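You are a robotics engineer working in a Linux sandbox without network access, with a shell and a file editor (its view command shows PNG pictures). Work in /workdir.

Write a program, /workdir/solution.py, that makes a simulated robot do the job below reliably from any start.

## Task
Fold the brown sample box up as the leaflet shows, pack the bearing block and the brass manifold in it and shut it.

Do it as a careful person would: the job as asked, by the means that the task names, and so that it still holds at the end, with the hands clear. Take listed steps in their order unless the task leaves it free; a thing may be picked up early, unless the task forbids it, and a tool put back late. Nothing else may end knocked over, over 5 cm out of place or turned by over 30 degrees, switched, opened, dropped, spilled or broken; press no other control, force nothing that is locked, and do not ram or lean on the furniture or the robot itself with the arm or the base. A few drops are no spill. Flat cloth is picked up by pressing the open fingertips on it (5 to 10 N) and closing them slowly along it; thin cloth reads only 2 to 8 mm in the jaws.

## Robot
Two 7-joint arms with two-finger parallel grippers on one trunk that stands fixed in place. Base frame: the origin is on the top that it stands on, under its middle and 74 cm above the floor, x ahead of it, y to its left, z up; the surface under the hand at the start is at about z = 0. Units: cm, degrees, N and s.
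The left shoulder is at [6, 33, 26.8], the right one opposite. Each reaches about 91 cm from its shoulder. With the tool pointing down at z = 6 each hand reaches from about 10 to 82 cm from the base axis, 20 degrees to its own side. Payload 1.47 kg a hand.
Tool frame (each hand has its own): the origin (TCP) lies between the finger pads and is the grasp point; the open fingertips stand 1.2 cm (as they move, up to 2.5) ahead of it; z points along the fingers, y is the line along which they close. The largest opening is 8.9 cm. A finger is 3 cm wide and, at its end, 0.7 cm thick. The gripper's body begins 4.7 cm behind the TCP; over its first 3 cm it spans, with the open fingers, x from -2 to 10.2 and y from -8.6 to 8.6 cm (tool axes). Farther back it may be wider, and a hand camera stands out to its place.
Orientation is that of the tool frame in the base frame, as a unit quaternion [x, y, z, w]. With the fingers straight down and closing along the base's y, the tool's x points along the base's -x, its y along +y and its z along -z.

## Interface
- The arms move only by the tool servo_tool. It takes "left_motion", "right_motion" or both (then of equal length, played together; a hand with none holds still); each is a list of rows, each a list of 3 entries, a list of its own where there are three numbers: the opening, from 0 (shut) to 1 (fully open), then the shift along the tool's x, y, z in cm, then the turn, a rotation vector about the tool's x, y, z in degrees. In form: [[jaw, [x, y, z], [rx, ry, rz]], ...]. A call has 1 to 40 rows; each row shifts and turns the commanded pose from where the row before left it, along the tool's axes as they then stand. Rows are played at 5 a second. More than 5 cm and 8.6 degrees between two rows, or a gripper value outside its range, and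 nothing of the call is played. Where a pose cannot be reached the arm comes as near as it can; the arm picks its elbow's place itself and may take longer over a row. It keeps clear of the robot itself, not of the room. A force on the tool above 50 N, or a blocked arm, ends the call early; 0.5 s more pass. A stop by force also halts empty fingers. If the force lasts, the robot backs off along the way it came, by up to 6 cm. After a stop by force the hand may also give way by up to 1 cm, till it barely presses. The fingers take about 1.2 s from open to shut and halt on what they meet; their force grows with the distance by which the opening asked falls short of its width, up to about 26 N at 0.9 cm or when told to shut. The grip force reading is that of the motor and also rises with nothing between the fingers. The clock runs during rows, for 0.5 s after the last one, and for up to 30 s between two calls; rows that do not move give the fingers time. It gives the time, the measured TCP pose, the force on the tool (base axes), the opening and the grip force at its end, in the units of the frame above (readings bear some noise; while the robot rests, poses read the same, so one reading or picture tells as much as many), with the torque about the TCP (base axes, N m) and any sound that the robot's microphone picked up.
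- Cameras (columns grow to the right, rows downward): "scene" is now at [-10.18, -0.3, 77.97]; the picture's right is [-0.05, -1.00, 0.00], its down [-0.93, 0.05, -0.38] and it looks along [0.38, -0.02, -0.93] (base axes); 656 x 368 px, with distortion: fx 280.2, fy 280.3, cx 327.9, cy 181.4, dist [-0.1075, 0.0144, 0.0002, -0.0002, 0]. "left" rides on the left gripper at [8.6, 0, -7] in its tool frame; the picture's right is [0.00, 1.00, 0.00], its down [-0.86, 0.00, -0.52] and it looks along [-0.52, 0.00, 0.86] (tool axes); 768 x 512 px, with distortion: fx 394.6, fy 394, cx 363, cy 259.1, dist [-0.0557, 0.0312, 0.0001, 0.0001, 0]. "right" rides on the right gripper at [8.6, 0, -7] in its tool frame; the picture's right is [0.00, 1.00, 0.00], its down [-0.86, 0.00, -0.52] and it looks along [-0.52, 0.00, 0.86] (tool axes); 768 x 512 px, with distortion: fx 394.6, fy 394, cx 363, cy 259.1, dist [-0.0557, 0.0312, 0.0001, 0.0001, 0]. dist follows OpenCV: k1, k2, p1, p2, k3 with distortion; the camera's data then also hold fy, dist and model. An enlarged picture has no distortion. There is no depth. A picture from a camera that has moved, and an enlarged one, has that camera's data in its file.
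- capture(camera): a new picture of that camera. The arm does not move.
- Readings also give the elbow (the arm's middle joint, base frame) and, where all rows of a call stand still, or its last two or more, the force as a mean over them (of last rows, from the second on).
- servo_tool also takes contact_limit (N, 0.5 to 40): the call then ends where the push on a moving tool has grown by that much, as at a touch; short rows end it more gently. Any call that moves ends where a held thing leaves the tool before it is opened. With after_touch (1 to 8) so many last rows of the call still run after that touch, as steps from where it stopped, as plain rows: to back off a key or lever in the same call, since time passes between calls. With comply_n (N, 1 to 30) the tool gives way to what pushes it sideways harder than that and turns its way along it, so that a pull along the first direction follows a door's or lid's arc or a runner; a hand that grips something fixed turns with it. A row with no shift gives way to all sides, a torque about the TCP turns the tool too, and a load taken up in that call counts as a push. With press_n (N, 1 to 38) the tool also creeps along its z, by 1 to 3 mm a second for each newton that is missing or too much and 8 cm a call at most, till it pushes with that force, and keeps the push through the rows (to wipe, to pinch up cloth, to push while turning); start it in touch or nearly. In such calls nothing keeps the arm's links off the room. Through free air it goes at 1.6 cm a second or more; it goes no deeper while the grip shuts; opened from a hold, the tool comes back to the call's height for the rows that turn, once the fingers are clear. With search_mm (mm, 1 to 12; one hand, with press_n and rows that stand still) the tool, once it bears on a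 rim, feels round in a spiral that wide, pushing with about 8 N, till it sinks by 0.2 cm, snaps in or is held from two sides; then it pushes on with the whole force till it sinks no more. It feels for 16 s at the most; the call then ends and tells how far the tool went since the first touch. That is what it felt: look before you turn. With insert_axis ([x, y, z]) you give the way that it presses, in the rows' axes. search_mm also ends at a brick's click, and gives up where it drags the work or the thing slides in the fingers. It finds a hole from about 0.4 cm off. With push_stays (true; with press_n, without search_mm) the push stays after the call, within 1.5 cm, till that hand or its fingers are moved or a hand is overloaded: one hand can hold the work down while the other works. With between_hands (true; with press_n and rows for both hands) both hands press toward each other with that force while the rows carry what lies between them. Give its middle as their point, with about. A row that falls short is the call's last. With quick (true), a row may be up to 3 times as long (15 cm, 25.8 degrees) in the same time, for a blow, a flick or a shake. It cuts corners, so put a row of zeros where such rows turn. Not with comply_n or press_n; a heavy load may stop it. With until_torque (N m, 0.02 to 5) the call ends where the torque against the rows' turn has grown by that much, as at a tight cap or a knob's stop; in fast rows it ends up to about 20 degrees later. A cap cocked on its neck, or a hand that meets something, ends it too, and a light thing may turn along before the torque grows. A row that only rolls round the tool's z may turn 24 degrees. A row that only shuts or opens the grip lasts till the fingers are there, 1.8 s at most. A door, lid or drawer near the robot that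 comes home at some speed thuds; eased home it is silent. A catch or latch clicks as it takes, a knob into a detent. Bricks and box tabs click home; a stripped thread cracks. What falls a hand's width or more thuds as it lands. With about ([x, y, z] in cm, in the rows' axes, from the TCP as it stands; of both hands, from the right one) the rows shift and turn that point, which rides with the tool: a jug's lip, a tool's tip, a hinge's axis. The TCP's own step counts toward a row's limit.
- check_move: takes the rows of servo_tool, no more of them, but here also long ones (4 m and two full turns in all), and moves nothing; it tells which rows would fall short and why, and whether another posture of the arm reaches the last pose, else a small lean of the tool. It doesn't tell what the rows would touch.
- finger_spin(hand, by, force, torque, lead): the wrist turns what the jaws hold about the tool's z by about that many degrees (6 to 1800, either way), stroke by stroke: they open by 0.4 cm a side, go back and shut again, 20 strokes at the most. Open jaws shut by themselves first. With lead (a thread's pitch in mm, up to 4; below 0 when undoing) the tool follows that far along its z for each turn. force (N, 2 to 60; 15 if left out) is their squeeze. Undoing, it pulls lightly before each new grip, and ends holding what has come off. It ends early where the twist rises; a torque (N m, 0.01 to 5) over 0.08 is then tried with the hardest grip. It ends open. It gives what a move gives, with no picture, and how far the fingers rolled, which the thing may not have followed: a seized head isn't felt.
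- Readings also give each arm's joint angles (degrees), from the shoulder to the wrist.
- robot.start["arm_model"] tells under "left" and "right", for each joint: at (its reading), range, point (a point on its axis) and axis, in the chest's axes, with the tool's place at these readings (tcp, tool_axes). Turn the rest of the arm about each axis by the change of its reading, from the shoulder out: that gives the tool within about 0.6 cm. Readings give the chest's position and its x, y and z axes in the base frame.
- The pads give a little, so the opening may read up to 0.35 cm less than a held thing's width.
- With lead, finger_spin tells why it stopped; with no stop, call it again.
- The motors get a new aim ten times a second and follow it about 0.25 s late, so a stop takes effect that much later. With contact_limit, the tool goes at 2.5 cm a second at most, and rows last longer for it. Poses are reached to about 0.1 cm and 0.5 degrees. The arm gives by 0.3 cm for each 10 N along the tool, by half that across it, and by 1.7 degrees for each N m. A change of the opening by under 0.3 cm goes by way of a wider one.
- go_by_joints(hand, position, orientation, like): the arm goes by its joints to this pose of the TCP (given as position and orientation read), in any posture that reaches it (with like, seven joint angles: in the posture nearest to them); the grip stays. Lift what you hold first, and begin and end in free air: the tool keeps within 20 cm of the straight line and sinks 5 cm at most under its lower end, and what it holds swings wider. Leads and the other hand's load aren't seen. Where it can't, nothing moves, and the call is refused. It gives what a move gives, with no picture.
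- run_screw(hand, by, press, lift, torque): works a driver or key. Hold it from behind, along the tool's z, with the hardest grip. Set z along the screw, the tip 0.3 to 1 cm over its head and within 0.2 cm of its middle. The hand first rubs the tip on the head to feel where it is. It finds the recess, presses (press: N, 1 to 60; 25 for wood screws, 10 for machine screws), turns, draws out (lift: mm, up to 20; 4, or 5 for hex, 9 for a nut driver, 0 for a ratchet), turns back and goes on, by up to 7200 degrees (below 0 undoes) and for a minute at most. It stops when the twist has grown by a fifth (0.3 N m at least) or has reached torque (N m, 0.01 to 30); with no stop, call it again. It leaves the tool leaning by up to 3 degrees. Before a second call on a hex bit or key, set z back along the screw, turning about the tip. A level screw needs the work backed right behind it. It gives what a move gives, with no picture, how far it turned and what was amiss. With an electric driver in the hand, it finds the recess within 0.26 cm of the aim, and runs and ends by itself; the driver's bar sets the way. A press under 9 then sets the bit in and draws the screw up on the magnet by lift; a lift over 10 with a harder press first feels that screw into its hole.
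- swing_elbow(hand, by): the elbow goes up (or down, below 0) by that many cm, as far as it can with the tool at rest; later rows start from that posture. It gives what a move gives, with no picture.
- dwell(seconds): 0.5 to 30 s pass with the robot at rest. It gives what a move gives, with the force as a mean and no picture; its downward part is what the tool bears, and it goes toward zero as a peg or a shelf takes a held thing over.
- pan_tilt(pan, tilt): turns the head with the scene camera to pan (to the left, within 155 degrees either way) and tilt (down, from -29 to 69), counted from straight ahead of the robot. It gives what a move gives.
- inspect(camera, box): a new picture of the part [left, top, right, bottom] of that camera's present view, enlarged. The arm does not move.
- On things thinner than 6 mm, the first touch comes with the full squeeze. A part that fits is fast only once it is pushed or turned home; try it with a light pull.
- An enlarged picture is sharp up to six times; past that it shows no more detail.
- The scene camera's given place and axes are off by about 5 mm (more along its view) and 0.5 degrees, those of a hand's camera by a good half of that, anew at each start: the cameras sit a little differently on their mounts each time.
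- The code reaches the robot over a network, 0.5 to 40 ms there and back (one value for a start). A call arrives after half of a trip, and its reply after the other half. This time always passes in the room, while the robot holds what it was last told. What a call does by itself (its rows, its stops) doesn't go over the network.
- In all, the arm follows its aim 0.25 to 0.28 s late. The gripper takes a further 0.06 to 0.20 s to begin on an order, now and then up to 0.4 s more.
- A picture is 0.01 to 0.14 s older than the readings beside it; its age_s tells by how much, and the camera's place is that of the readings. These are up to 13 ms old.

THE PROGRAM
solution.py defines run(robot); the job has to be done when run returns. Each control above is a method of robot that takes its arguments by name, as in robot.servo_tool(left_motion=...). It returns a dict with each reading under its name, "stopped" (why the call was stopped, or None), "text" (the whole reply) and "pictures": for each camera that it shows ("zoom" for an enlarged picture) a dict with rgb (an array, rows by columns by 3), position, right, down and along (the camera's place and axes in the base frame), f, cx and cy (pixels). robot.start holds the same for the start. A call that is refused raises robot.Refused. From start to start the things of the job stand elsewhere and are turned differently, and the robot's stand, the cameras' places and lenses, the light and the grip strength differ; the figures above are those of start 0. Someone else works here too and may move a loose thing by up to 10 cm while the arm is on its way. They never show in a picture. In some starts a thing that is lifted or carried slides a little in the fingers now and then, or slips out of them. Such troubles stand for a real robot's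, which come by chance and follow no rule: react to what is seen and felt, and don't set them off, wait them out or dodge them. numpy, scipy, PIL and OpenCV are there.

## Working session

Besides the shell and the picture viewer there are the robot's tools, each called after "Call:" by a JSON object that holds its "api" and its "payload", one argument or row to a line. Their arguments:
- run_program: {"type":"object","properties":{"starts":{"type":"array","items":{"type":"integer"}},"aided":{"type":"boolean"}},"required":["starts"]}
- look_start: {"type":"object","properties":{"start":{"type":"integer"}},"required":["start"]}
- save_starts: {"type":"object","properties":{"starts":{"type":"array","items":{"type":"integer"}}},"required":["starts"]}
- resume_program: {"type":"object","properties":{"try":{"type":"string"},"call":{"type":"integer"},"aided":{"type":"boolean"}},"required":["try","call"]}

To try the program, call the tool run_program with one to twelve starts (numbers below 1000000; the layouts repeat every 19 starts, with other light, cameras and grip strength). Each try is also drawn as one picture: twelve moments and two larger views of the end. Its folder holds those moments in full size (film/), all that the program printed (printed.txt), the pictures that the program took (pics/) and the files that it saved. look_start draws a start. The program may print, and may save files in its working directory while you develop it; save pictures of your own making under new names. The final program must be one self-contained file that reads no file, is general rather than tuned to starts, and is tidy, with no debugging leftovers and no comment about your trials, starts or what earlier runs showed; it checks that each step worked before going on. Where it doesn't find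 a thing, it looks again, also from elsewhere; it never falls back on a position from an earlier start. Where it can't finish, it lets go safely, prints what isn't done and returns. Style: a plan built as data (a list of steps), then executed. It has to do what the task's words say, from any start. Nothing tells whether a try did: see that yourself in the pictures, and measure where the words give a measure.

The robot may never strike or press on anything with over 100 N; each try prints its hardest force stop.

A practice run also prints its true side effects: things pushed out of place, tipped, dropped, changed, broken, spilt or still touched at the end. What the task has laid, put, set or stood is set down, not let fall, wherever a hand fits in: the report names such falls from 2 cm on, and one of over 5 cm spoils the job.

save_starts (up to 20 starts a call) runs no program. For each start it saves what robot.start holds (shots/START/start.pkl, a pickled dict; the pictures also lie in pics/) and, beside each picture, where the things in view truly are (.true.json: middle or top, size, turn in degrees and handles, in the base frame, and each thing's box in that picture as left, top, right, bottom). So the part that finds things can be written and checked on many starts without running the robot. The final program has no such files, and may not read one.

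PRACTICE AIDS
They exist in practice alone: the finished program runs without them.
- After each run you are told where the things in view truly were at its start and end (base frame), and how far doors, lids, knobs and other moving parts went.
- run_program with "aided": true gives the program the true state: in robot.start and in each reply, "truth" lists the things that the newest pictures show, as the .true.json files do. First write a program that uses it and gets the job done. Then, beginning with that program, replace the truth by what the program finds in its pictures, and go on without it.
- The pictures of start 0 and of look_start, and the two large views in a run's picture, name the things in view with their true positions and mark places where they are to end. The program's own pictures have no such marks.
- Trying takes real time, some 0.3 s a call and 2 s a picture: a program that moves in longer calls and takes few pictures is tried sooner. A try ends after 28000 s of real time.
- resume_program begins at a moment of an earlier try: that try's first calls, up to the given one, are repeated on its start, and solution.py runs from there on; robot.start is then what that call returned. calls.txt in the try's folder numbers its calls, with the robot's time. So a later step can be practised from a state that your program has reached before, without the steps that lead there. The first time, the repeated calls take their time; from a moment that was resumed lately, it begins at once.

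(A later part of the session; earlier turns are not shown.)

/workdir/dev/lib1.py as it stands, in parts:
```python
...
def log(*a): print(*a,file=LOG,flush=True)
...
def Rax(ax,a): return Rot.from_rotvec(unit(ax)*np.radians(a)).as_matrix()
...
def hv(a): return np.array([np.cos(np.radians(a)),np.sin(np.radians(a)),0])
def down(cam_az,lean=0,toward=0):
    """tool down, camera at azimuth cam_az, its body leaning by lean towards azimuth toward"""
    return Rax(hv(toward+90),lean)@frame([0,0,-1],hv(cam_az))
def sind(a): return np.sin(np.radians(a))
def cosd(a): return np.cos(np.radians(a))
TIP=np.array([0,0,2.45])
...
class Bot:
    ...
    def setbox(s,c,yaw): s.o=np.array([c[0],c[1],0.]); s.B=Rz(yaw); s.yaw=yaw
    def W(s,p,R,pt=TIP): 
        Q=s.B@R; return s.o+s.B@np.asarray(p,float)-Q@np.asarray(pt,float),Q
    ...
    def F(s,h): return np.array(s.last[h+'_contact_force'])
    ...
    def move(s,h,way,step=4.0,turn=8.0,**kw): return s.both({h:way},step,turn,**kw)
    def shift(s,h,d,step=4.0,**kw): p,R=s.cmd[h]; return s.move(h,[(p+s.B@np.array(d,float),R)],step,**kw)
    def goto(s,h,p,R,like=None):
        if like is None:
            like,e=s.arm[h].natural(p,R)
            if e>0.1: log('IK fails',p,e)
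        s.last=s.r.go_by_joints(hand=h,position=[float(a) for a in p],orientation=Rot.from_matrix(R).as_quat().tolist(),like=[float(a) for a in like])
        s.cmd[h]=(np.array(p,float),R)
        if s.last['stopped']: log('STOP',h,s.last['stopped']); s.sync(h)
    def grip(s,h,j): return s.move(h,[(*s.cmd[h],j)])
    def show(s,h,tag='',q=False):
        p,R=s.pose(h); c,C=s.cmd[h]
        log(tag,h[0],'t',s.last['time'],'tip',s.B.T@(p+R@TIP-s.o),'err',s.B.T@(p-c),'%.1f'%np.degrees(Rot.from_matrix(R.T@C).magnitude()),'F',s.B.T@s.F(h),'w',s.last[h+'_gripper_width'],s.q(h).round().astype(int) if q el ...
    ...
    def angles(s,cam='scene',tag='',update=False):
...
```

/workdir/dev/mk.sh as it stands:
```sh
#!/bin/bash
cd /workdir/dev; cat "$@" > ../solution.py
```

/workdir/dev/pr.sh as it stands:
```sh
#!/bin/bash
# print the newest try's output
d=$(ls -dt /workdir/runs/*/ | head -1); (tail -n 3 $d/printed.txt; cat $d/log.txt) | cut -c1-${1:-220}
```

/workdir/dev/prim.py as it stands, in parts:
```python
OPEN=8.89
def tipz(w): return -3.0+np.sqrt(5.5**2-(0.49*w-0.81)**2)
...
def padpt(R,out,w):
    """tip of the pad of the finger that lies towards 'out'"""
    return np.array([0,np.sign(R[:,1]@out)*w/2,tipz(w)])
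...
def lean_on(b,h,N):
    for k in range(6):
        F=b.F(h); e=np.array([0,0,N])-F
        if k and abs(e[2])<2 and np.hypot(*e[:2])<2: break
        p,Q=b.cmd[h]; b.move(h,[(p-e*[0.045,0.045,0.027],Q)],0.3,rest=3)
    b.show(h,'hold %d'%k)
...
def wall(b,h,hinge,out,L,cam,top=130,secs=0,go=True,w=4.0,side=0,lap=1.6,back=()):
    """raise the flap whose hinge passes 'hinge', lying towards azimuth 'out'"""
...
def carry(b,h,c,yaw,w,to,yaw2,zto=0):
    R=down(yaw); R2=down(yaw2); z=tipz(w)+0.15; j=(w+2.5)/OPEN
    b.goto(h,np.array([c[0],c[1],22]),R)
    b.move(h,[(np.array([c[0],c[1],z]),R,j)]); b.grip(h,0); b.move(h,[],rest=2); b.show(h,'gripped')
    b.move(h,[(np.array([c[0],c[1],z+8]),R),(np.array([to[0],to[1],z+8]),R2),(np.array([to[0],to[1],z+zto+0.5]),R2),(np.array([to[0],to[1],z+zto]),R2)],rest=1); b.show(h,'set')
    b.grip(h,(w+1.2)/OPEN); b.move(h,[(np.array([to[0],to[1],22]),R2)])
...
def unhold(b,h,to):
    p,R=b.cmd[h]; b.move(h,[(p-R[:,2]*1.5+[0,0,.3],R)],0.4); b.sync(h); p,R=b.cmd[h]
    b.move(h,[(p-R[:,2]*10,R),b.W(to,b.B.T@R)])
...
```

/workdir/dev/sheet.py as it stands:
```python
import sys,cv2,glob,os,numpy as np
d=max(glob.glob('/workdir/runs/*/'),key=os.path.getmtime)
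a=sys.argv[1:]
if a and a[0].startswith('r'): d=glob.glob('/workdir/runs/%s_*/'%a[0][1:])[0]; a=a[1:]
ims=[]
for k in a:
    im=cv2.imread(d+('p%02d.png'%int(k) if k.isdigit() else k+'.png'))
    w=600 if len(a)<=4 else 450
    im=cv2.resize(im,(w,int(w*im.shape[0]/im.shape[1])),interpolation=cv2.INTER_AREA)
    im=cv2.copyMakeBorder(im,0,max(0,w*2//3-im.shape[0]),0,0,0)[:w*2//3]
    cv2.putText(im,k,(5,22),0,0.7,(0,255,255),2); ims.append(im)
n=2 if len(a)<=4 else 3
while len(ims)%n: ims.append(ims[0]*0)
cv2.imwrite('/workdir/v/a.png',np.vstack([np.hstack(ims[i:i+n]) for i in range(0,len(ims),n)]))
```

```bash
cd /workdir/dev
cat > e11.py <<'EOF'
def run(robot):
    b=Bot(robot); h='left'; b.angles(h,update=True)
    def U(ph,lam,lap=2.0):
        K=np.array([8.15+20.9*cosd(ph),0.05+20.9*sind(ph)])
        if ph<90-lam-10: t=K+lap*np.array([-sind(lam),-cosd(lam)])+1.25*np.array([cosd(lam),-sind(lam)])
        else: t=K-lap*np.array([cosd(ph),sind(ph)])+0.8*np.array([sind(ph),-cosd(ph)])
        return b.W([0,t[0],max(t[1],0.7)],down(0,lam,90))
    R=down(0,35,90)
    b.move(h,[(*b.W([0,33,6],R),0),b.W([0,32,0.7],R),U(5,35)]); b.show(h,'under'); b.angles(h)
    b.move(h,[U(a,35) for a in np.linspace(5,40,8)],rest=1); b.show(h,'40'); b.angles(h)
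    b.move(h,[U(a,np.interp(a,[40,90],[35,15])) for a in np.linspace(45,100,12)],rest=10); b.show(h,'90'); b.angles(h+' scene')
    b.move(h,[U(a,np.interp(a,[40,90],[35,15])) for a in np.linspace(95,45,6)]+[b.W([0,34,20],down(20,10,90))]); b.angles(h+' scene')
    b.grip('right',3/OPEN); b.grip('right',3/OPEN); b.shift('right',[0,0,18])
    c=b.o+b.B@[2.9,0,0]; carry(b,'right',(56.1,-35.2),-60,4.4,c,-89,0.3); b.move('right',[b.W([0,-22,24],down(-89))])
    c=b.o+b.B@[-3.2,0,0]; carry(b,'left',(27,45.9),60,3.2,c,91,0.3) if 0 else None
    R=down(60); R2=down(91); z=tipz(3.2)+0.15
    b.goto(h,np.array([27,45.9,22]),R); b.move(h,[(np.array([27,45.9,z]),R,5.7/OPEN)]); b.grip(h,0)
    b.move(h,[(np.array([27,45.9,26]),R)],rest=4); b.show(h,'weight')
    b.move(h,[(c+[0,0,26],R2),(c+[0,0,z+0.8],R2),(c+[0,0,z+0.3],R2)],rest=2); b.grip(h,4.2/OPEN); b.move(h,[(c+[0,0,28],R2)],rest=3); b.show(h,'empty'); b.angles(h,update=True)
    b.move(h,[(*b.W([0,30,26],down(0,20,90)),0),b.W([0,28,14],down(0,35,90)),U(45,33)])
    b.move(h,[U(a,np.interp(a,[40,90],[35,15])) for a in np.linspace(50,90,9)],rest=2); b.show(h,'90'); b.angles(h,update=True)
    def S(ps):
        t=np.array([8.15,5.7])+13*np.array([cosd(ps),sind(ps)])+0.15*np.array([sind(ps),-cosd(ps)])+[0.65*min(1,(180-ps)/15),0]
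        return b.W([0,t[0],t[1]],down(0,15,90))
    for lo,hi in ((90,120),(120,150),(150,163),(163,172),(172,180)):
        b.move(h,[S(a) for a in np.linspace(lo,hi,7)[1:]],rest=2); b.show(h,hi); b.angles(h); log(b.last.get('heard'))
    b.shift(h,[0,0,-0.3],0.15,rest=10); b.show(h,'press'); b.angles(h); log(b.last.get('heard'))
    b.shift(h,[0,1,3],0.5); b.angles(h); b.shift(h,[0,10,15]); b.angles(h+' scene')
EOF
./mk.sh lib1.py kin0.py prim.py e11.py
```

```text
(no output)
```

Call:
{"api": "resume_program", "payload": {
  "try": "044_start13",
  "call": 319,
  "aided": true
}}

```text
start 13: the program ran to its end; ended at 533 s after 50 calls; force stops 0; side effects: none; picture: runs/045_start13/film.png
truly, at the start (base frame, cm): brown sample box middle [15.6, -2.5, 0.2], turned 7.0 degrees; bearing block middle [56.1, -35.2, 0.9], turned -60.0 degrees; brown sample box inside top [15.6, -2.4, 0.3], turned 7.0 degrees; brass manifold middle [26.1, 29.0, 0.9], turned -147.0 degrees; leaflet middle [44.9, 3.0, 13.3], turned -92.0 degrees; brown sample box right back ear middle [25.6, 9.5, 0.2], turned to 0.0 degrees (shut 90.0, open 0.0); stapler arm middle [39.5, -30.9, 4.1], turned to -0.0 degrees (shut 0.0, open 9.0); brown sample box right side middle [26.9, -1.1, 0.2], turned to -0.0 degrees (shut 90.0, open 0.0); brown sample box right front ear middle [28.2, -11.8, 0.2], turned to -0.0 degrees (shut 90.0, open 0.0); brown sample box right lid wing middle [23.1, 20.2, 0.2], turned to 0.0 degrees (shut 90.0, open 0.0); stapler middle [39.5, -31.0, 1.6], turned 77.0 degrees; brown sample box back wall middle [14.2, 8.3, 0.2], turned to -0.0 degrees (shut 90.0, open 0.0); brown sample box inner wall middle [17.7, -19.5, 0.2], turned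 to -0.0 degrees (shut 90.0, open 0.0); brown sample box wall top middle [17.3, -16.5, 0.2], turned to -0.0 degrees (shut 90.0, open 0.0); brown sample box front wall middle [16.9, -13.4, 0.2], turned to -0.0 degrees (shut 90.0, open 0.0); brown sample box lid middle [12.9, 18.6, 0.2], turned to 0.0 degrees (shut 90.0, open 0.0)
truly, at the end (base frame, cm): brown sample box middle [27.3, -33.6, 0.2], turned 1.0 degrees; bearing block middle [30.1, -32.8, 1.2], turned -89.0 degrees; brown sample box inside top [27.3, -33.4, 0.3], turned 1.0 degrees; brass manifold middle [24.2, -33.1, 1.2], turned -90.0 degrees; brown sample box lid flap middle [27.1, -13.9, 16.2], turned to 101.7 degrees (shut 90.0, open 0.0); brown sample box lid middle [27.1, -16.2, 9.0], turned to 27.1 degrees (shut 90.0, open 0.0); brown sample box left lid wing middle [18.9, -17.8, 10.5], turned to 89.8 degrees (shut 90.0, open 0.0); brown sample box right lid wing middle [35.3, -17.7, 10.5], turned to 91.1 degrees (shut 90.0, open 0.0); brown sample box wall top middle [27.4, -41.5, 5.7], turned to 85.3 degrees (shut 90.0, open 0.0); brown sample box inner wall middle [27.4, -41.1, 3.0], turned to 93.9 degrees (shut 90.0, open 0.0); brown sample box front wall middle [27.4, -41.8, 2.9], turned to 89.5 degrees (shut 90.0, open 0.0); brown sample box left front ear middle [21.6, -41.5, 3.0], turned to 89.6 degrees (shut 90.0, open 0.0); brown sample box right front ear middle [33.2, -41.4, 3.0], turned to 89.6 degrees (shut 90.0, open 0.0); brown sample box left side middle [18.6, -33.7, 2.9], turned to 89.0 degrees (shut 90.0, open 0.0); brown sample box right side middle [36.0, -33.5, 2.9], turned to 89.0 degrees (shut 90.0, open 0.0); stapler arm middle [39.5, -30.9, 4.1], turned to -0.0 degrees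 (shut 0.0, open 9.0)
truly, parts that move: brown sample box right back ear turns from 90 (shut) to 0 (open) degrees: 0 at the start, 0 to 93.9 on the way, 88.4 at the end; stapler arm turns from 0 (shut) to 9 (open) degrees: -0 at the start, -0 to -0 on the way, -0 at the end; brown sample box right side turns from 90 (shut) to 0 (open) degrees: -0 at the start, -0 to 89 on the way, 89 at the end; brown sample box right front ear turns from 90 (shut) to 0 (open) degrees: -0 at the start, -0 to 90 on the way, 89.6 at the end; brown sample box right lid wing turns from 90 (shut) to 0 (open) degrees: 0 at the start, 0 to 92.3 on the way, 91.1 at the end; brown sample box back wall turns from 90 (shut) to 0 (open) degrees: -0 at the start, -0.1 to 64.5 on the way, 56.7 at the end; brown sample box inner wall turns from 90 (shut) to 0 (open) degrees: -0 at the start, -0 to 94.9 on the way, 93.9 at the end; brown sample box wall top turns from 90 (shut) to 0 (open) degrees: -0 at the start, -0 to 85.8 on the way, 85.3 at the end
```

```bash
cd /workdir/dev; ./pr.sh 170
```

```text
  [1]  ([26.8, -15.3, 0.2], 1.0, 0) wt=85.6 iw=94.8 fw=89.6 lfe=89.6 rs=89 ls=89 rbe=88.1 lbe=89.9 bw=5.5 lf=96.9 rlw=92.2
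under l t 461.9 tip [ 0.11 29.12  0.77] err [0.1  0.26 0.07] 0.4 F [-0.25  8.61  0.5 ] w 0.01 
  [2]  ([26.9, -15.6, 0.2], 1.0, 0) lf=121.1 lfe=90 l=-1.7 llw=90.5
40 l t 464.3 tip [ 0.1  24.12 11.27] err [0.1  0.08 0.14] 0.2 F [-0.33  3.91  3.8 ] w 0.01 
  [3]  ([26.9, -15.6, 0.2], 1.0, 0) fw=90.4 lf=102.2 rfe=90 l=35
90 l t 469.3 tip [ 0.05  5.64 18.92] err [ 0.05 -0.03  0.12] 0.3 F [ 0.01  0.4  -0.3 ] w 0.01 
  [5]  ([26.8, -15.3, 0.2], 1.0, 0) fw=90 rfe=89.6 l=48.4
  [7]  ([26.8, -15.3, 0.2], 1.0, 0) lfe=89.6 bw=23.2 l=21.6
gripped r t 482.3 tip [ 28.99 -20.4    0.11] err [0.04 0.01 0.08] 0.1 F [ 0.29 -0.31 -0.5 ] w 4.4 
set r t 485.8 tip [2.82 0.03 0.42] err [-0.07  0.03  0.09] 0.3 F [-2.51 -0.46  2.9 ] w 4.4 
weight l t 498.7 tip [ 1.26 61.24 23.57] err [-0.01  0.05  0.02] 0.1 F [ 0.3  -0.01 -1.3 ] w 3.22 
empty l t 508.4 tip [-3.12  0.06 25.51] err [ 0.08  0.06 -0.04] 0.1 F [-0.11 -0.4  -0.7 ] w 4.19 
  [8]  ([26.8, -15.3, 0.2], 1.0, 0) iw=93.9 fw=89.5
90 l t 515.2 tip [ 0.08  8.96 19.02] err [0.08 0.02 0.07] 0.1 F [-0.5  -0.09  1.6 ] w 0.01 
  [9]  ([26.8, -17.5, 0.2], 1.0, 0) l=53.6 bw=41.8
120 l t 517.4 tip [ 0.12  2.43 17.11] err [0.11 0.   0.07] 0.3 F [1.61 0.67 1.2 ] w 0.01 
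  [10]  ([26.9, -19.2, 0.2], 1.0, 0) l=58.8 bw=61.9 lbe=91.1 rbe=89.5
None
150 l t 519.6 tip [-0.   -2.37 12.46] err [-0.    0.02  0.13] 0.1 F [0.33 1.99 3.5 ] w 0.01 
  [11]  ([27.1, -26.5, 0.2], 1.0, 0) l=58.4 rlw=91.8 bw=63 lbe=93.7 rbe=93.2
None
163 l t 521.8 tip [ 0.   -3.67  9.84] err [-0.   -0.08  0.19] 0.2 F [0.24 2.3  5.6 ] w 0.01 
  [12]  ([27.2, -29.3, 0.2], 1.0, 0) l=57.9 lf=101.8 llw=89.9 rlw=91.3 bw=63.8 rbe=93.9
None
172 l t 523.9 tip [ 0.02 -4.27  7.62] err [ 0.02  0.08 -0.03] 0.1 F [-0.57  1.81  1.7 ] w 0.01 
  [13]  ([27.3, -31.4, 0.2], 1.0, 0) l=56.5 bw=64.5 lbe=90.3 rbe=88.6
None
180 l t 526.1 tip [ 0.11 -4.79  5.84] err [ 0.11  0.06 -0.01] 0.1 F [1.52 0.97 1.4 ] w 0.01 
  [14]  ([27.3, -33.6, 0.2], 1.0, 0) l=48.7 bw=61.1
None
press l t 529.0 tip [ 0.13 -4.86  5.63] err [ 0.13 -0.01  0.08] 0.1 F [-0.48  1.31  2.2 ] w 0.01 
  [15]  ([27.3, -33.6, 0.2], 1.0, 0) l=48.2 bw=62.2
None
  [16]  ([27.3, -33.6, 0.2], 1.0, 0) l=45 bw=56.7
  [18]  ([27.3, -33.6, 0.2], 1.0, 0) l=27.1
```

```bash
cd /workdir/dev; cat > e12.py <<'EOF'
def run(robot):
    b=Bot(robot); h='left'; b.angles(h+' scene',update=True)
    R=down(0,30,-90); low=np.array([0,-7.85,5.85+0.33]); g='right'
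    b.goto(g,*b.W(low-R[:,2]*16,R))
    b.move(g,[(*b.W(low-R[:,2]*8,R),0),b.W(low+[0,0,1],R),b.W(low,R),b.W(low-[0,0,0.2],R)],rest=3); lean_on(b,g,12); b.angles(g)
    def S(bw,ps,r,lam=25):
        t=np.array([8.15,0.15])+5.55*np.array([cosd(bw),sind(bw)])+r*np.array([cosd(ps),sind(ps)])+0.15*np.array([sind(ps),-cosd(ps)])
        e=0.65*np.array([cosd(lam),-sind(lam)]); n=np.array([sind(ps),-cosd(ps)])
        t=t+e*np.clip(e@n*8,-1,1)
        return b.W([0,t[0],t[1]],down(0,lam,90))
    b.move(h,[b.W([0,27,22],down(0,45,90)),b.W([0,22,11],down(0,45,90)),S(30,55,9,45)]); b.show(h,'at'); b.angles(h)
    b.move(h,[S(30+60*t,55+60*t,9+1.5*t,45-20*t) for t in np.linspace(0,1,11)[1:]],rest=2); b.show(h,'up'); b.show(g); b.angles(h+' scene')
    for lo,hi in ((115,140),(140,160),(160,170),(170,176),(176,180)):
        b.move(h,[S(90,a,np.interp(a,[115,180],[10.5,12])) for a in np.linspace(lo,hi,7)[1:]],rest=2); b.show(h,hi); b.angles(h+' '+g); log(b.last.get('heard'))
    b.shift(h,[0,0,-0.3],0.15,rest=10); b.show(h,'press'); b.angles(h); log(b.last.get('heard'))
    b.shift(h,[0,0,3],0.5); b.angles(h); b.shift(h,[0,10,15]); b.angles(h+' scene')
    b.shift(g,[0,-3,6]); b.last=b.r.dwell(seconds=5); b.angles(h+' scene')
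EOF
./mk.sh lib1.py kin0.py prim.py e12.py
```

```text
(no output)
```

Call:
{"api": "resume_program", "payload": {
  "try": "045_start13",
  "call": 369,
  "aided": true
}}

```text
start 13: the program ran to its end; ended at 576 s after 42 calls; force stops 0; side effects: none; picture: runs/046_start13/film.png
truly, at the start (base frame, cm): brown sample box middle [15.6, -2.5, 0.2], turned 7.0 degrees; bearing block middle [56.1, -35.2, 0.9], turned -60.0 degrees; brown sample box inside top [15.6, -2.4, 0.3], turned 7.0 degrees; brass manifold middle [26.1, 29.0, 0.9], turned -147.0 degrees; leaflet middle [44.9, 3.0, 13.3], turned -92.0 degrees; brown sample box right back ear middle [25.6, 9.5, 0.2], turned to 0.0 degrees (shut 90.0, open 0.0); stapler arm middle [39.5, -30.9, 4.1], turned to -0.0 degrees (shut 0.0, open 9.0); brown sample box right side middle [26.9, -1.1, 0.2], turned to -0.0 degrees (shut 90.0, open 0.0); brown sample box right front ear middle [28.2, -11.8, 0.2], turned to -0.0 degrees (shut 90.0, open 0.0); brown sample box right lid wing middle [23.1, 20.2, 0.2], turned to 0.0 degrees (shut 90.0, open 0.0); stapler middle [39.5, -31.0, 1.6], turned 77.0 degrees; brown sample box back wall middle [14.2, 8.3, 0.2], turned to -0.0 degrees (shut 90.0, open 0.0); brown sample box inner wall middle [17.7, -19.5, 0.2], turned to -0.0 degrees (shut 90.0, open 0.0); brown sample box wall top middle [17.3, -16.5, 0.2], turned to -0.0 degrees (shut 90.0, open 0.0); brown sample box front wall middle [16.9, -13.4, 0.2], turned to -0.0 degrees (shut 90.0, open 0.0); brown sample box lid middle [12.9, 18.6, 0.2], turned to 0.0 degrees (shut 90.0, open 0.0)
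truly, at the end (base frame, cm): brown sample box middle [27.2, -33.8, 0.2], turned 1.0 degrees; bearing block middle [30.0, -33.3, 1.2], turned -89.0 degrees; brown sample box inside top [27.2, -33.6, 0.3], turned 1.0 degrees; brass manifold middle [24.1, -33.3, 1.2], turned -90.0 degrees; brown sample box lid flap middle [27.1, -27.7, 18.3], turned to 101.2 degrees (shut 90.0, open 0.0); brown sample box wall top middle [27.3, -41.6, 5.7], turned to 85.3 degrees (shut 90.0, open 0.0); brown sample box front wall middle [27.3, -42.0, 2.9], turned to 89.5 degrees (shut 90.0, open 0.0); brown sample box inner wall middle [27.3, -41.2, 3.0], turned to 93.9 degrees (shut 90.0, open 0.0); brown sample box right front ear middle [33.0, -41.5, 2.9], turned to 89.6 degrees (shut 90.0, open 0.0); brown sample box lid middle [27.1, -23.8, 11.8], turned to 53.1 degrees (shut 90.0, open 0.0); brown sample box left lid wing middle [18.9, -26.1, 11.7], turned to 90.5 degrees (shut 90.0, open 0.0); brown sample box right lid wing middle [35.2, -25.9, 11.7], turned to 91.2 degrees (shut 90.0, open 0.0); brown sample box left side middle [18.6, -33.9, 2.9], turned to 90.4 degrees (shut 90.0, open 0.0); brown sample box right side middle [35.9, -33.7, 2.9], turned to 89.3 degrees (shut 90.0, open 0.0); stapler arm middle [39.5, -30.9, 4.1], turned to -0.0 degrees (shut 0.0, open 9.0); brown sample box left back ear middle [21.4, -26.0, 2.9], turned to 89.7 degrees (shut 90.0, open 0.0)
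truly, parts that move: brown sample box right back ear turns from 90 (shut) to 0 (open) degrees: 0 at the start, 0 to 93.4 on the way, 88.3 at the end; stapler arm turns from 0 (shut) to 9 (open) degrees: -0 at the start, -0 to -0 on the way, -0 at the end; brown sample box right side turns from 90 (shut) to 0 (open) degrees: -0 at the start, -0 to 89.3 on the way, 89.3 at the end; brown sample box right front ear turns from 90 (shut) to 0 (open) degrees: -0 at the start, -0 to 90 on the way, 89.6 at the end; brown sample box right lid wing turns from 90 (shut) to 0 (open) degrees: 0 at the start, 0 to 92.2 on the way, 91.2 at the end; brown sample box back wall turns from 90 (shut) to 0 (open) degrees: -0 at the start, -0 to 90.4 on the way, 50.1 at the end; brown sample box inner wall turns from 90 (shut) to 0 (open) degrees: -0 at the start, -0 to 94.9 on the way, 93.9 at the end; brown sample box wall top turns from 90 (shut) to 0 (open) degrees: -0 at the start, -0 to 85.6 on the way, 85.3 at the end
```

```bash
cd /workdir/dev; ./pr.sh 170
```

```text
  [2]  ([27.2, -33.8, 0.2], 1.0, 0) lf=101.7 l=27.1 llw=90 rlw=91.2 wt=85.3 iw=93.9 fw=89.5 lfe=89.6 rfe=89.6 ls=89 rs=89
hold 5 r t 546.3 tip [ 0.01 -7.94  5.82] err [ 0.16 -0.11  0.43] 0.2 F [ 1.22  1.08 11.1 ] w 0.01 
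  [3]  ([27.2, -33.8, 0.2], 1.0, 0) lbe=90.2 rbe=88.5
at l t 548.6 tip [-0.09 18.62  9.8 ] err [-0.08 -0.08  0.05] 0.2 F [-0.67  1.71  2.7 ] w 0.0 
  [4]  ([27.2, -33.8, 0.2], 1.0, 0) l=38.2 fw=89.9 bw=23.5
up l t 551.6 tip [-0.02  4.44 15.  ] err [-0.01 -0.   -0.01] 0.1 F [ 0.79 -0.31  0.  ] w 0.0 
 r t 551.6 tip [-0.02 -8.1   5.71] err [ 0.13 -0.26  0.32] 0.2 F [ 0.68 -1.31  8.6 ] w 0.01 
  [6]  ([27.2, -33.8, 0.2], 1.0, 0) l=52.5 bw=69.6
140 l t 553.8 tip [-0.05  0.34 12.68] err [-0.05 -0.01  0.02] 0.1 F [0.62 0.89 1.3 ] w 0.0 
  [8]  ([27.2, -33.8, 0.2], 1.0, 0) l=58.1 llw=93.5 ls=90.4 bw=83.2 lbe=98.4
None
160 l t 556.0 tip [-0.15 -2.87  9.91] err [-0.14  0.04 -0.  ] 0.2 F [-0.18  1.    0.2 ] w 0.0 
  [10]  ([27.2, -33.8, 0.2], 1.0, 0) l=69.1 rfe=90 llw=90.5 bw=90.4 lbe=90.3 rbe=90
None
170 l t 558.2 tip [-0.12 -4.03  8.14] err [-0.11 -0.03 -0.03] 0.1 F [ 0.69 -0.51  1.3 ] w 0.0 
  [12]  ([27.2, -33.8, 0.2], 1.0, 0) l=79
None
176 l t 560.4 tip [-0.16 -4.33  6.97] err [-0.15 -0.03  0.01] 0.2 F [-0.09  0.4   0.4 ] w 0.0 
  [14]  ([27.2, -33.8, 0.2], 1.0, 0) lf=101.3 l=84.8
None
180 l t 562.6 tip [-0.19 -4.5   6.1 ] err [-0.18 -0.06 -0.03] 0.2 F [ 0.8  -0.21  0.8 ] w 0.0 
  [16]  ([27.2, -33.8, 0.2], 1.0, 0) l=88.9 rfe=89.6
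None
press l t 565.6 tip [-0.14 -4.41  5.82] err [-0.13  0.03 -0.01] 0.2 F [0.01 0.4  0.4 ] w 0.0 
  [17]  ([27.2, -33.8, 0.2], 1.0, 0) l=90.4
None
  [18]  ([27.2, -33.8, 0.2], 1.0, 0) l=80.7 bw=86.7 lbe=89.8 rbe=89.4
  [20]  ([27.2, -33.8, 0.2], 1.0, 0) l=53.2 rbe=88.3
  [22]  ([27.2, -33.8, 0.2], 1.0, 0) fw=89.5
```

```bash
cd /workdir/dev; tail -16 ../runs/046_start13/calls.txt; python3 sheet.py 6 8 11 13 15 17 18 20 22
```

```text
396 560.4 s capture
397 560.4 s capture
398 562.6 s servo_tool
399 562.6 s capture
400 562.6 s capture
401 565.6 s servo_tool
402 565.6 s capture
403 567.4 s servo_tool
404 567.4 s capture
405 569.1 s servo_tool
406 569.1 s capture
407 569.1 s capture
408 570.1 s servo_tool
409 575.6 s dwell
410 575.6 s capture
411 575.6 s capture
```

View /workdir/v/a.png

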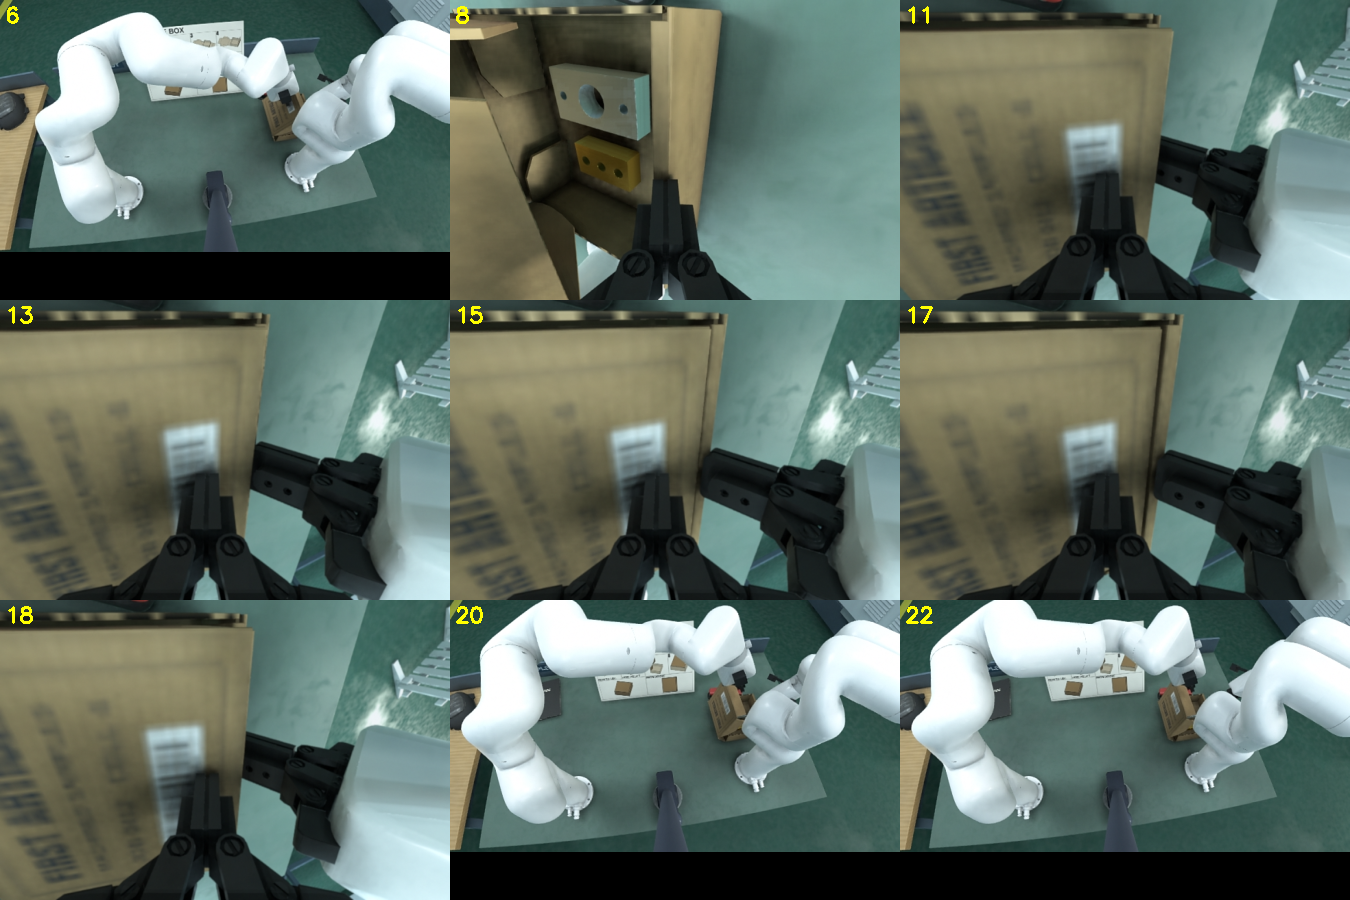

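```bash
cd /workdir/dev; cat > e13.py <<'EOF'
def run(robot):
    b=Bot(robot); h='left'; b.angles(h,update=True); b.setbox((27.2,-33.6),1)
    for k in range(5):
        b.shift(h,[0,0,-0.25],0.25,rest=3); b.show(h,'press'); log(b.last.get('heard'))
        if b.F(h)[2]>14: break
    T=b.angles(h); log(T.keys())
    b.shift(h,[0,0,3.5],0.5); b.angles(h)
EOF
./mk.sh lib1.py kin0.py prim.py e13.py
```

```text
(no output)
```

Call:
{"api": "resume_program", "payload": {
  "try": "046_start13",
  "call": 402,
  "aided": true
}}

```text
start 13: the program ran to its end; ended at 574 s after 9 calls; force stops 0; side effects: sb box front is still touched; sb box roll is still touched; sb box lid is still touched; picture: runs/047_start13/film.png
truly, at the start (base frame, cm): brown sample box middle [15.6, -2.5, 0.2], turned 7.0 degrees; bearing block middle [56.1, -35.2, 0.9], turned -60.0 degrees; brown sample box inside top [15.6, -2.4, 0.3], turned 7.0 degrees; brass manifold middle [26.1, 29.0, 0.9], turned -147.0 degrees; leaflet middle [44.9, 3.0, 13.3], turned -92.0 degrees; brown sample box right back ear middle [25.6, 9.5, 0.2], turned to 0.0 degrees (shut 90.0, open 0.0); stapler arm middle [39.5, -30.9, 4.1], turned to -0.0 degrees (shut 0.0, open 9.0); brown sample box right side middle [26.9, -1.1, 0.2], turned to -0.0 degrees (shut 90.0, open 0.0); brown sample box right front ear middle [28.2, -11.8, 0.2], turned to -0.0 degrees (shut 90.0, open 0.0); brown sample box right lid wing middle [23.1, 20.2, 0.2], turned to 0.0 degrees (shut 90.0, open 0.0); stapler middle [39.5, -31.0, 1.6], turned 77.0 degrees; brown sample box back wall middle [14.2, 8.3, 0.2], turned to -0.0 degrees (shut 90.0, open 0.0); brown sample box inner wall middle [17.7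, -19.5, 0.2], turned to -0.0 degrees (shut 90.0, open 0.0); brown sample box wall top middle [17.3, -16.5, 0.2], turned to -0.0 degrees (shut 90.0, open 0.0); brown sample box front wall middle [16.9, -13.4, 0.2], turned to -0.0 degrees (shut 90.0, open 0.0); brown sample box lid middle [12.9, 18.6, 0.2], turned to 0.0 degrees (shut 90.0, open 0.0)
truly, at the end (base frame, cm): brown sample box middle [27.2, -33.8, 0.2], turned 1.0 degrees; brown sample box wall top middle [27.3, -41.6, 5.7], turned to 85.3 degrees (shut 90.0, open 0.0); brown sample box lid flap middle [27.3, -40.4, 5.9], turned to 101.1 degrees (shut 90.0, open 0.0); brown sample box front wall middle [27.3, -42.0, 2.9], turned to 90.0 degrees (shut 90.0, open 0.0); brown sample box inner wall middle [27.3, -41.2, 3.0], turned to 93.9 degrees (shut 90.0, open 0.0); brown sample box lid middle [27.2, -32.9, 6.9], turned to 83.5 degrees (shut 90.0, open 0.0); brown sample box right front ear middle [33.0, -41.6, 2.9], turned to 89.6 degrees (shut 90.0, open 0.0); brown sample box left lid wing middle [19.0, -33.7, 4.9], turned to 90.5 degrees (shut 90.0, open 0.0); brown sample box right lid wing middle [35.4, -33.5, 4.9], turned to 91.2 degrees (shut 90.0, open 0.0); brown sample box left side middle [18.6, -33.9, 2.9], turned to 90.4 degrees (shut 90.0, open 0.0); brown sample box right side middle [35.9, -33.7, 2.9], turned to 89.6 degrees (shut 90.0, open 0.0); brown sample box back wall middle [27.1, -25.5, 2.9], turned to 87.0 degrees (shut 90.0, open 0.0); brown sample box right back ear middle [32.8, -25.9, 2.9], turned to 89.4 degrees (shut 90.0, open 0.0); stapler arm middle [39.5, -30.9, 4.1], turned to -0.0 degrees (shut 0.0, open 9.0); stapler middle [39.5, -31.0, 1.6], turned 77.0 degrees
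truly, parts that move: brown sample box right back ear turns from 90 (shut) to 0 (open) degrees: 0 at the start, 0 to 89.4 on the way, 89.4 at the end; stapler arm turns from 0 (shut) to 9 (open) degrees: -0 at the start, -0 to -0 on the way, -0 at the end; brown sample box right side turns from 90 (shut) to 0 (open) degrees: -0 at the start, -0 to 89.6 on the way, 89.6 at the end; brown sample box right front ear turns from 90 (shut) to 0 (open) degrees: -0 at the start, -0 to 90 on the way, 89.6 at the end; brown sample box right lid wing turns from 90 (shut) to 0 (open) degrees: 0 at the start, 0 to 91.2 on the way, 91.2 at the end; brown sample box back wall turns from 90 (shut) to 0 (open) degrees: -0 at the start, -0 to 90.5 on the way, 87 at the end; brown sample box inner wall turns from 90 (shut) to 0 (open) degrees: -0 at the start, -0 to 93.9 on the way, 93.9 at the end; brown sample box wall top turns from 90 (shut) to 0 (open) degrees: -0 at the start, -0 to 85.3 on the way, 85.3 at the end
```

```bash
cd /workdir/dev; ./pr.sh 170
```

```text
  [1]  ([27.2, -33.8, 0.2], 1.0, 0) wt=85.3 l=90.4 fw=90 iw=93.9 lf=101.2 rfe=89.6 llw=90.5 rlw=91.2 ls=90.4 rs=89.3 bw=90.3 lbe=90.3
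press l t 567.0 tip [-0.14 -4.65  5.55] err [ 0.02 -0.04 -0.03] 0.0 F [-0.09  0.5   0.8 ] w 0.01 
None
press l t 568.3 tip [-0.15 -4.67  5.37] err [ 0.01 -0.06  0.04] 0.1 F [ 0.28 -1.31  1.  ] w 0.01 
None
press l t 569.6 tip [-0.14 -4.7   5.32] err [ 0.02 -0.09  0.24] 0.1 F [-0.07  1.5   3.3 ] w 0.01 
None
press l t 571.0 tip [-0.12 -4.77  5.28] err [ 0.04 -0.15  0.45] 0.3 F [-0.37  2.01  6.  ] w 0.01 
None
press l t 572.3 tip [-0.12 -4.78  5.25] err [ 0.04 -0.15  0.67] 0.4 F [-1.13  3.82  7.6 ] w 0.01 
None
  [2]  ([27.2, -33.8, 0.2], 1.0, 0) l=92.4
dict_keys(['box', 'bearing block', 'box inside', 'brass manifold', 'box wall top', 'box lid', 'box front wall', 'box inner wall', 'box lid flap', 'box right front ear', '
  [3]  ([27.2, -33.8, 0.2], 1.0, 0) l=83.5 bw=87 lbe=89.8
```

```bash
cd /workdir/dev; cat >> prim.py <<'EOF'
def strip(b,g,x=0,N=12):
    R=down(0,30,-90); low=np.array([x,-7.85,5.85+0.33])
    b.move(g,[(*b.W(low-R[:,2]*8,R),0),b.W(low+[0,0,1],R),b.W(low,R),b.W(low-[0,0,0.2],R)],rest=3); lean_on(b,g,N)
def lidpose(b,bw,ps,r,lam=25):
    t=np.array([8.15,0.15])+5.55*np.array([cosd(bw),sind(bw)])+r*np.array([cosd(ps),sind(ps)])+0.15*np.array([sind(ps),-cosd(ps)])
    e=0.65*np.array([cosd(lam),-sind(lam)]); n=np.array([sind(ps),-cosd(ps)])
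    t=t+e*np.clip(e@n*8,-1,1)
    return b.W([0,t[0],t[1]],down(0,lam,90))
EOF
cat > e14.py <<'EOF'
def run(robot):
    b=Bot(robot); h='left'; b.angles(h,update=True)
    R=down(0,6,90); pin=padpt(R,hv(-90),4); I=lambda a:b.W([0,28.9+3.4*cosd(a)-0.15*sind(a),0.15+3.4*sind(a)],R,pin)
    b.move(h,[(*b.W([0,27,8],R,pin),4/OPEN),I(115)])
    for a in (70,62,56,50,45,40,35,30):
        b.move(h,[I(c) for c in np.linspace(95,a,5)],rest=3); b.show(h,a); b.move(h,[I(85),I(112)]); T=b.angles(h)
        if T['box lid flap']['now']<93.5: break
    b.shift(h,[0,2,7])
    b.move(h,[b.W([-12,32,14],down(90,6,180))]); lean_on(b,'right',30)
    wall(b,h,(-8.2,23.5),180,4.45,-90,top=153,secs=6,go=False,lap=1.3)
    b.move(h,[b.W([-5,34,14],down(45)),b.W([0,34,14],down(0))])
    unhold(b,'right',[0,8,14]); strip(b,'right'); b.angles('left',update=True)
    def A(a):
        Q=Rax([1,0,0],a); Q1=Rax([1,0,0],a-min(12,a*0.3))
        return b.W(np.array([0,8.15,0.15])+Q1@np.array([0,5.55,0])+Q@np.array([0,15.2-0.1,1.6]),Rax([1,0,0],a*0.7)@down(0,2,-90))
    b.move(h,[(*b.W([0,28.7,8],down(0,2,-90)),3/OPEN),A(0)]); b.grip(h,0)
    b.move(h,[A(a) for a in np.linspace(0,55,12)],rest=8); b.show(h,'55'); b.angles(h)
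    b.move(h,[A(a) for a in np.linspace(55,25,6)]); b.grip(h,3/OPEN); b.grip(h,3/OPEN); b.shift(h,[0,-2,6]); b.angles(h+' scene')
    b.move(h,[(*b.W([0,38,20],down(0,15,90)),0),b.W([0,34,6],down(0,50,90))]); b.angles(h)
EOF
./mk.sh lib1.py kin0.py prim.py e14.py
```

```text
(no output)
```

Call:
{"api": "resume_program", "payload": {
  "try": "042_start13",
  "call": 283,
  "aided": true
}}

```text
start 13: the program ran to its end; ended at 473 s after 43 calls; force stops 0; side effects: sb box roll is still touched; picture: runs/048_start13/film.png
truly, at the start (base frame, cm): brown sample box middle [15.6, -2.5, 0.2], turned 7.0 degrees; bearing block middle [56.1, -35.2, 0.9], turned -60.0 degrees; brown sample box inside top [15.6, -2.4, 0.3], turned 7.0 degrees; brass manifold middle [26.1, 29.0, 0.9], turned -147.0 degrees; leaflet middle [44.9, 3.0, 13.3], turned -92.0 degrees; brown sample box right back ear middle [25.6, 9.5, 0.2], turned to 0.0 degrees (shut 90.0, open 0.0); stapler arm middle [39.5, -30.9, 4.1], turned to -0.0 degrees (shut 0.0, open 9.0); brown sample box right side middle [26.9, -1.1, 0.2], turned to -0.0 degrees (shut 90.0, open 0.0); brown sample box right front ear middle [28.2, -11.8, 0.2], turned to -0.0 degrees (shut 90.0, open 0.0); brown sample box right lid wing middle [23.1, 20.2, 0.2], turned to 0.0 degrees (shut 90.0, open 0.0); stapler middle [39.5, -31.0, 1.6], turned 77.0 degrees; brown sample box back wall middle [14.2, 8.3, 0.2], turned to -0.0 degrees (shut 90.0, open 0.0); brown sample box inner wall middle [17.7, -19.5, 0.2], turned to -0.0 degrees (shut 90.0, open 0.0); brown sample box wall top middle [17.3, -16.5, 0.2], turned to -0.0 degrees (shut 90.0, open 0.0); brown sample box front wall middle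 [16.9, -13.4, 0.2], turned to -0.0 degrees (shut 90.0, open 0.0); brown sample box lid middle [12.9, 18.6, 0.2], turned to 0.0 degrees (shut 90.0, open 0.0)
truly, at the end (base frame, cm): brown sample box middle [27.0, -16.2, 0.2], turned 1.0 degrees; bearing block middle [56.1, -35.2, 0.9], turned -60.0 degrees; brown sample box inside top [27.0, -16.0, 0.3], turned 1.0 degrees; brass manifold middle [27.0, 45.9, 0.9], turned -120.0 degrees; brown sample box wall top middle [27.1, -23.9, 5.7], turned to 86.3 degrees (shut 90.0, open 0.0); brown sample box front wall middle [27.2, -24.3, 2.9], turned to 90.4 degrees (shut 90.0, open 0.0); brown sample box inner wall middle [27.1, -23.6, 3.0], turned to 92.9 degrees (shut 90.0, open 0.0); brown sample box right front ear middle [32.9, -23.9, 3.0], turned to 90.6 degrees (shut 90.0, open 0.0); brown sample box lid flap middle [26.6, 11.4, 8.0], turned to 83.7 degrees (shut 90.0, open 0.0); brown sample box right side middle [35.7, -16.0, 2.9], turned to 89.1 degrees (shut 90.0, open 0.0); brown sample box left side middle [18.3, -16.3, 2.9], turned to 89.1 degrees (shut 90.0, open 0.0); stapler arm middle [39.5, -30.9, 4.1], turned to -0.0 degrees (shut 0.0, open 9.0); stapler middle [39.5, -31.0, 1.6], turned 77.0 degrees; brown sample box lid middle [26.7, 4.7, 3.3], turned to 11.8 degrees (shut 90.0, open 0.0); brown sample box left lid wing middle [18.5, 4.2, 5.4], turned to 90.4 degrees (shut 90.0, open 0.0); brown sample box right lid wing middle [34.8, 4.5, 5.4], turned to 92.2 degrees (shut 90.0, open 0.0)
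truly, parts that move: brown sample box right back ear turns from 90 (shut) to 0 (open) degrees: 0 at the start, 0 to 88.2 on the way, 88.1 at the end; stapler arm turns from 0 (shut) to 9 (open) degrees: -0 at the start, -0 to -0 on the way, -0 at the end; brown sample box right side turns from 90 (shut) to 0 (open) degrees: -0 at the start, -0 to 89.1 on the way, 89.1 at the end; brown sample box right front ear turns from 90 (shut) to 0 (open) degrees: -0 at the start, -0 to 90.6 on the way, 90.6 at the end; brown sample box right lid wing turns from 90 (shut) to 0 (open) degrees: 0 at the start, 0 to 92.3 on the way, 92.2 at the end; brown sample box back wall turns from 90 (shut) to 0 (open) degrees: -0 at the start, -1.1 to 26.9 on the way, 7 at the end; brown sample box inner wall turns from 90 (shut) to 0 (open) degrees: -0 at the start, -0 to 93.5 on the way, 92.9 at the end; brown sample box wall top turns from 90 (shut) to 0 (open) degrees: -0 at the start, -0 to 86.3 on the way, 86.3 at the end
```

```bash
cd /workdir/dev; ./pr.sh 170
```

```text
  [1]  ([27.2, -15.4, 0.2], 1.0, 0) rlw=92.3 lf=101.6 llw=0.4 lbe=89.9 rbe=88.2 ls=89 rs=89 iw=93.5 wt=85.7
70 l t 411.9 tip [ 0.01 31.84  2.95] err [ 0.01 -0.06 -0.11] 0.1 F [ 0.98 -0.92  0.4 ] w 4.0 
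  [2]  ([27.2, -15.4, 0.2], 1.0, 0) lf=81.8
hold 2 r t 419.3 tip [-0.18 18.39  0.29] err [0.01 0.03 0.99] 0.5 F [-0.69  0.81 30.9 ] w 0.01 
   touch [4.43 0.04] 16.37132359090889
   push [4.55 0.06] 10.163541677720623
   lift [3.18 3.23] 9.117811673004171
  [3] lifted ([27.2, -15.4, 0.2], 1.0, 0) llw=43.1
  [4] released ([27.2, -15.4, 0.2], 1.0, 0) llw=17.6
90 l t 432.6 tip [-6.44 23.44  3.47] err [-0.08 -0.06  0.04] 0.1 F [-4.8   0.28  1.5 ] w 4.1 
top 0 152.2 l t 435.8 tip [-3.45 23.42  2.25] err [ 0.04 -0.07  0.06] 0.2 F [-2.6  -0.05  3.2 ] w 4.0 
  [5] top ([27.2, -15.4, 0.2], 1.0, 0) llw=153.1
  [6] rest ([27.2, -15.4, 0.2], 1.0, 0) llw=90.5
hold 2 r t 457.9 tip [ 0.06 -7.76  5.95] err [0.03 0.01 0.3 ] 0.3 F [-0.49  0.51 10.6 ] w 0.01 
  [7]  ([26.9, -16.0, 0.2], 1.0, 0) 
55 l t 465.4 tip [ 0.08 19.52 17.09] err [ 0.08 -0.04 -0.14] 0.0 F [-0.79  0.51  0.8 ] w 0.28 
  [8]  ([27.0, -16.2, 0.2], 1.0, 0) lf=70.5 wt=86.3 iw=92.9 l=33.2 bw=26.9
  [10]  ([27.0, -16.2, 0.2], 1.0, 0) lf=83.7 l=11.8 bw=7
  [11]  ([27.0, -16.2, 0.2], 1.0, 0) fw=90.4 rfe=90.6
```

```bash
cd /workdir/dev; cat > e15.py <<'EOF'
def run(robot):
    b=Bot(robot); h='left'; g='right'; b.angles(h,update=True)
    def H(lam,d): 
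        R=down(-90,lam,-90); return b.W(np.array([0,-8.25,5.85])+R[:,2]*d,R,TIP+[-0.45,0,0])
    p,R=b.cmd[g]; b.move(g,[(p+[0,0,3],R),H(20,-4),H(20,-0.5),H(20,0.35)],rest=3); b.show(g,'horn',True)
    S=lambda *a:lidpose(b,*a)
    b.move(h,[b.W([0,31,2.5],down(0,50,90)),b.W([0,26.3,2.5],down(0,50,90))]); b.show(h,'under')
    b.move(h,[S(7+70*t,17+75*t,12.8+1.0*t,50-25*t) for t in np.linspace(0,1,16)],rest=4); b.show(h,'up'); b.show(g); b.angles(h+' scene')
    b.move(h,[S(60,75,13.8,30),S(45,55,13.8,40),S(45,50,9,45)]); b.angles(h,'back')
    b.move(h,[S(45+45*t,55+60*t,9+1.0*t,45-20*t) for t in np.linspace(0,1,11)[1:]],rest=2); b.show(h,'up'); b.angles(h)
    r=lambda a:np.interp(a,[115,180],[10,11])
    b.move(h,[S(90,a,r(a)) for a in np.linspace(115,157,9)[1:]],rest=2); b.show(h,157); b.show(g); b.angles(h+' '+g)
    b.move(g,[H(l,0.35) for l in (16,12,8,4,0)],rest=2); b.show(h); b.show(g); b.angles(h)
    for lo,hi in ((157,163),(163,170),(170,176),(176,181)):
        b.move(h,[S(90,a,r(a)) for a in np.linspace(lo,hi,5)[1:]],rest=2); b.show(h,hi); b.angles(h); log(b.last.get('heard'))
        if hi==170: b.move(g,[H(l,0.35) for l in (5,10,15,20)],rest=2)
    b.shift(h,[0,0,-0.3],0.15,rest=10); b.show(h,'press'); b.angles(h); log(b.last.get('heard'))
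    b.shift(h,[0,0,3],0.5); b.angles(h)
EOF
./mk.sh lib1.py kin0.py prim.py e15.py
```

```text
(no output)
```

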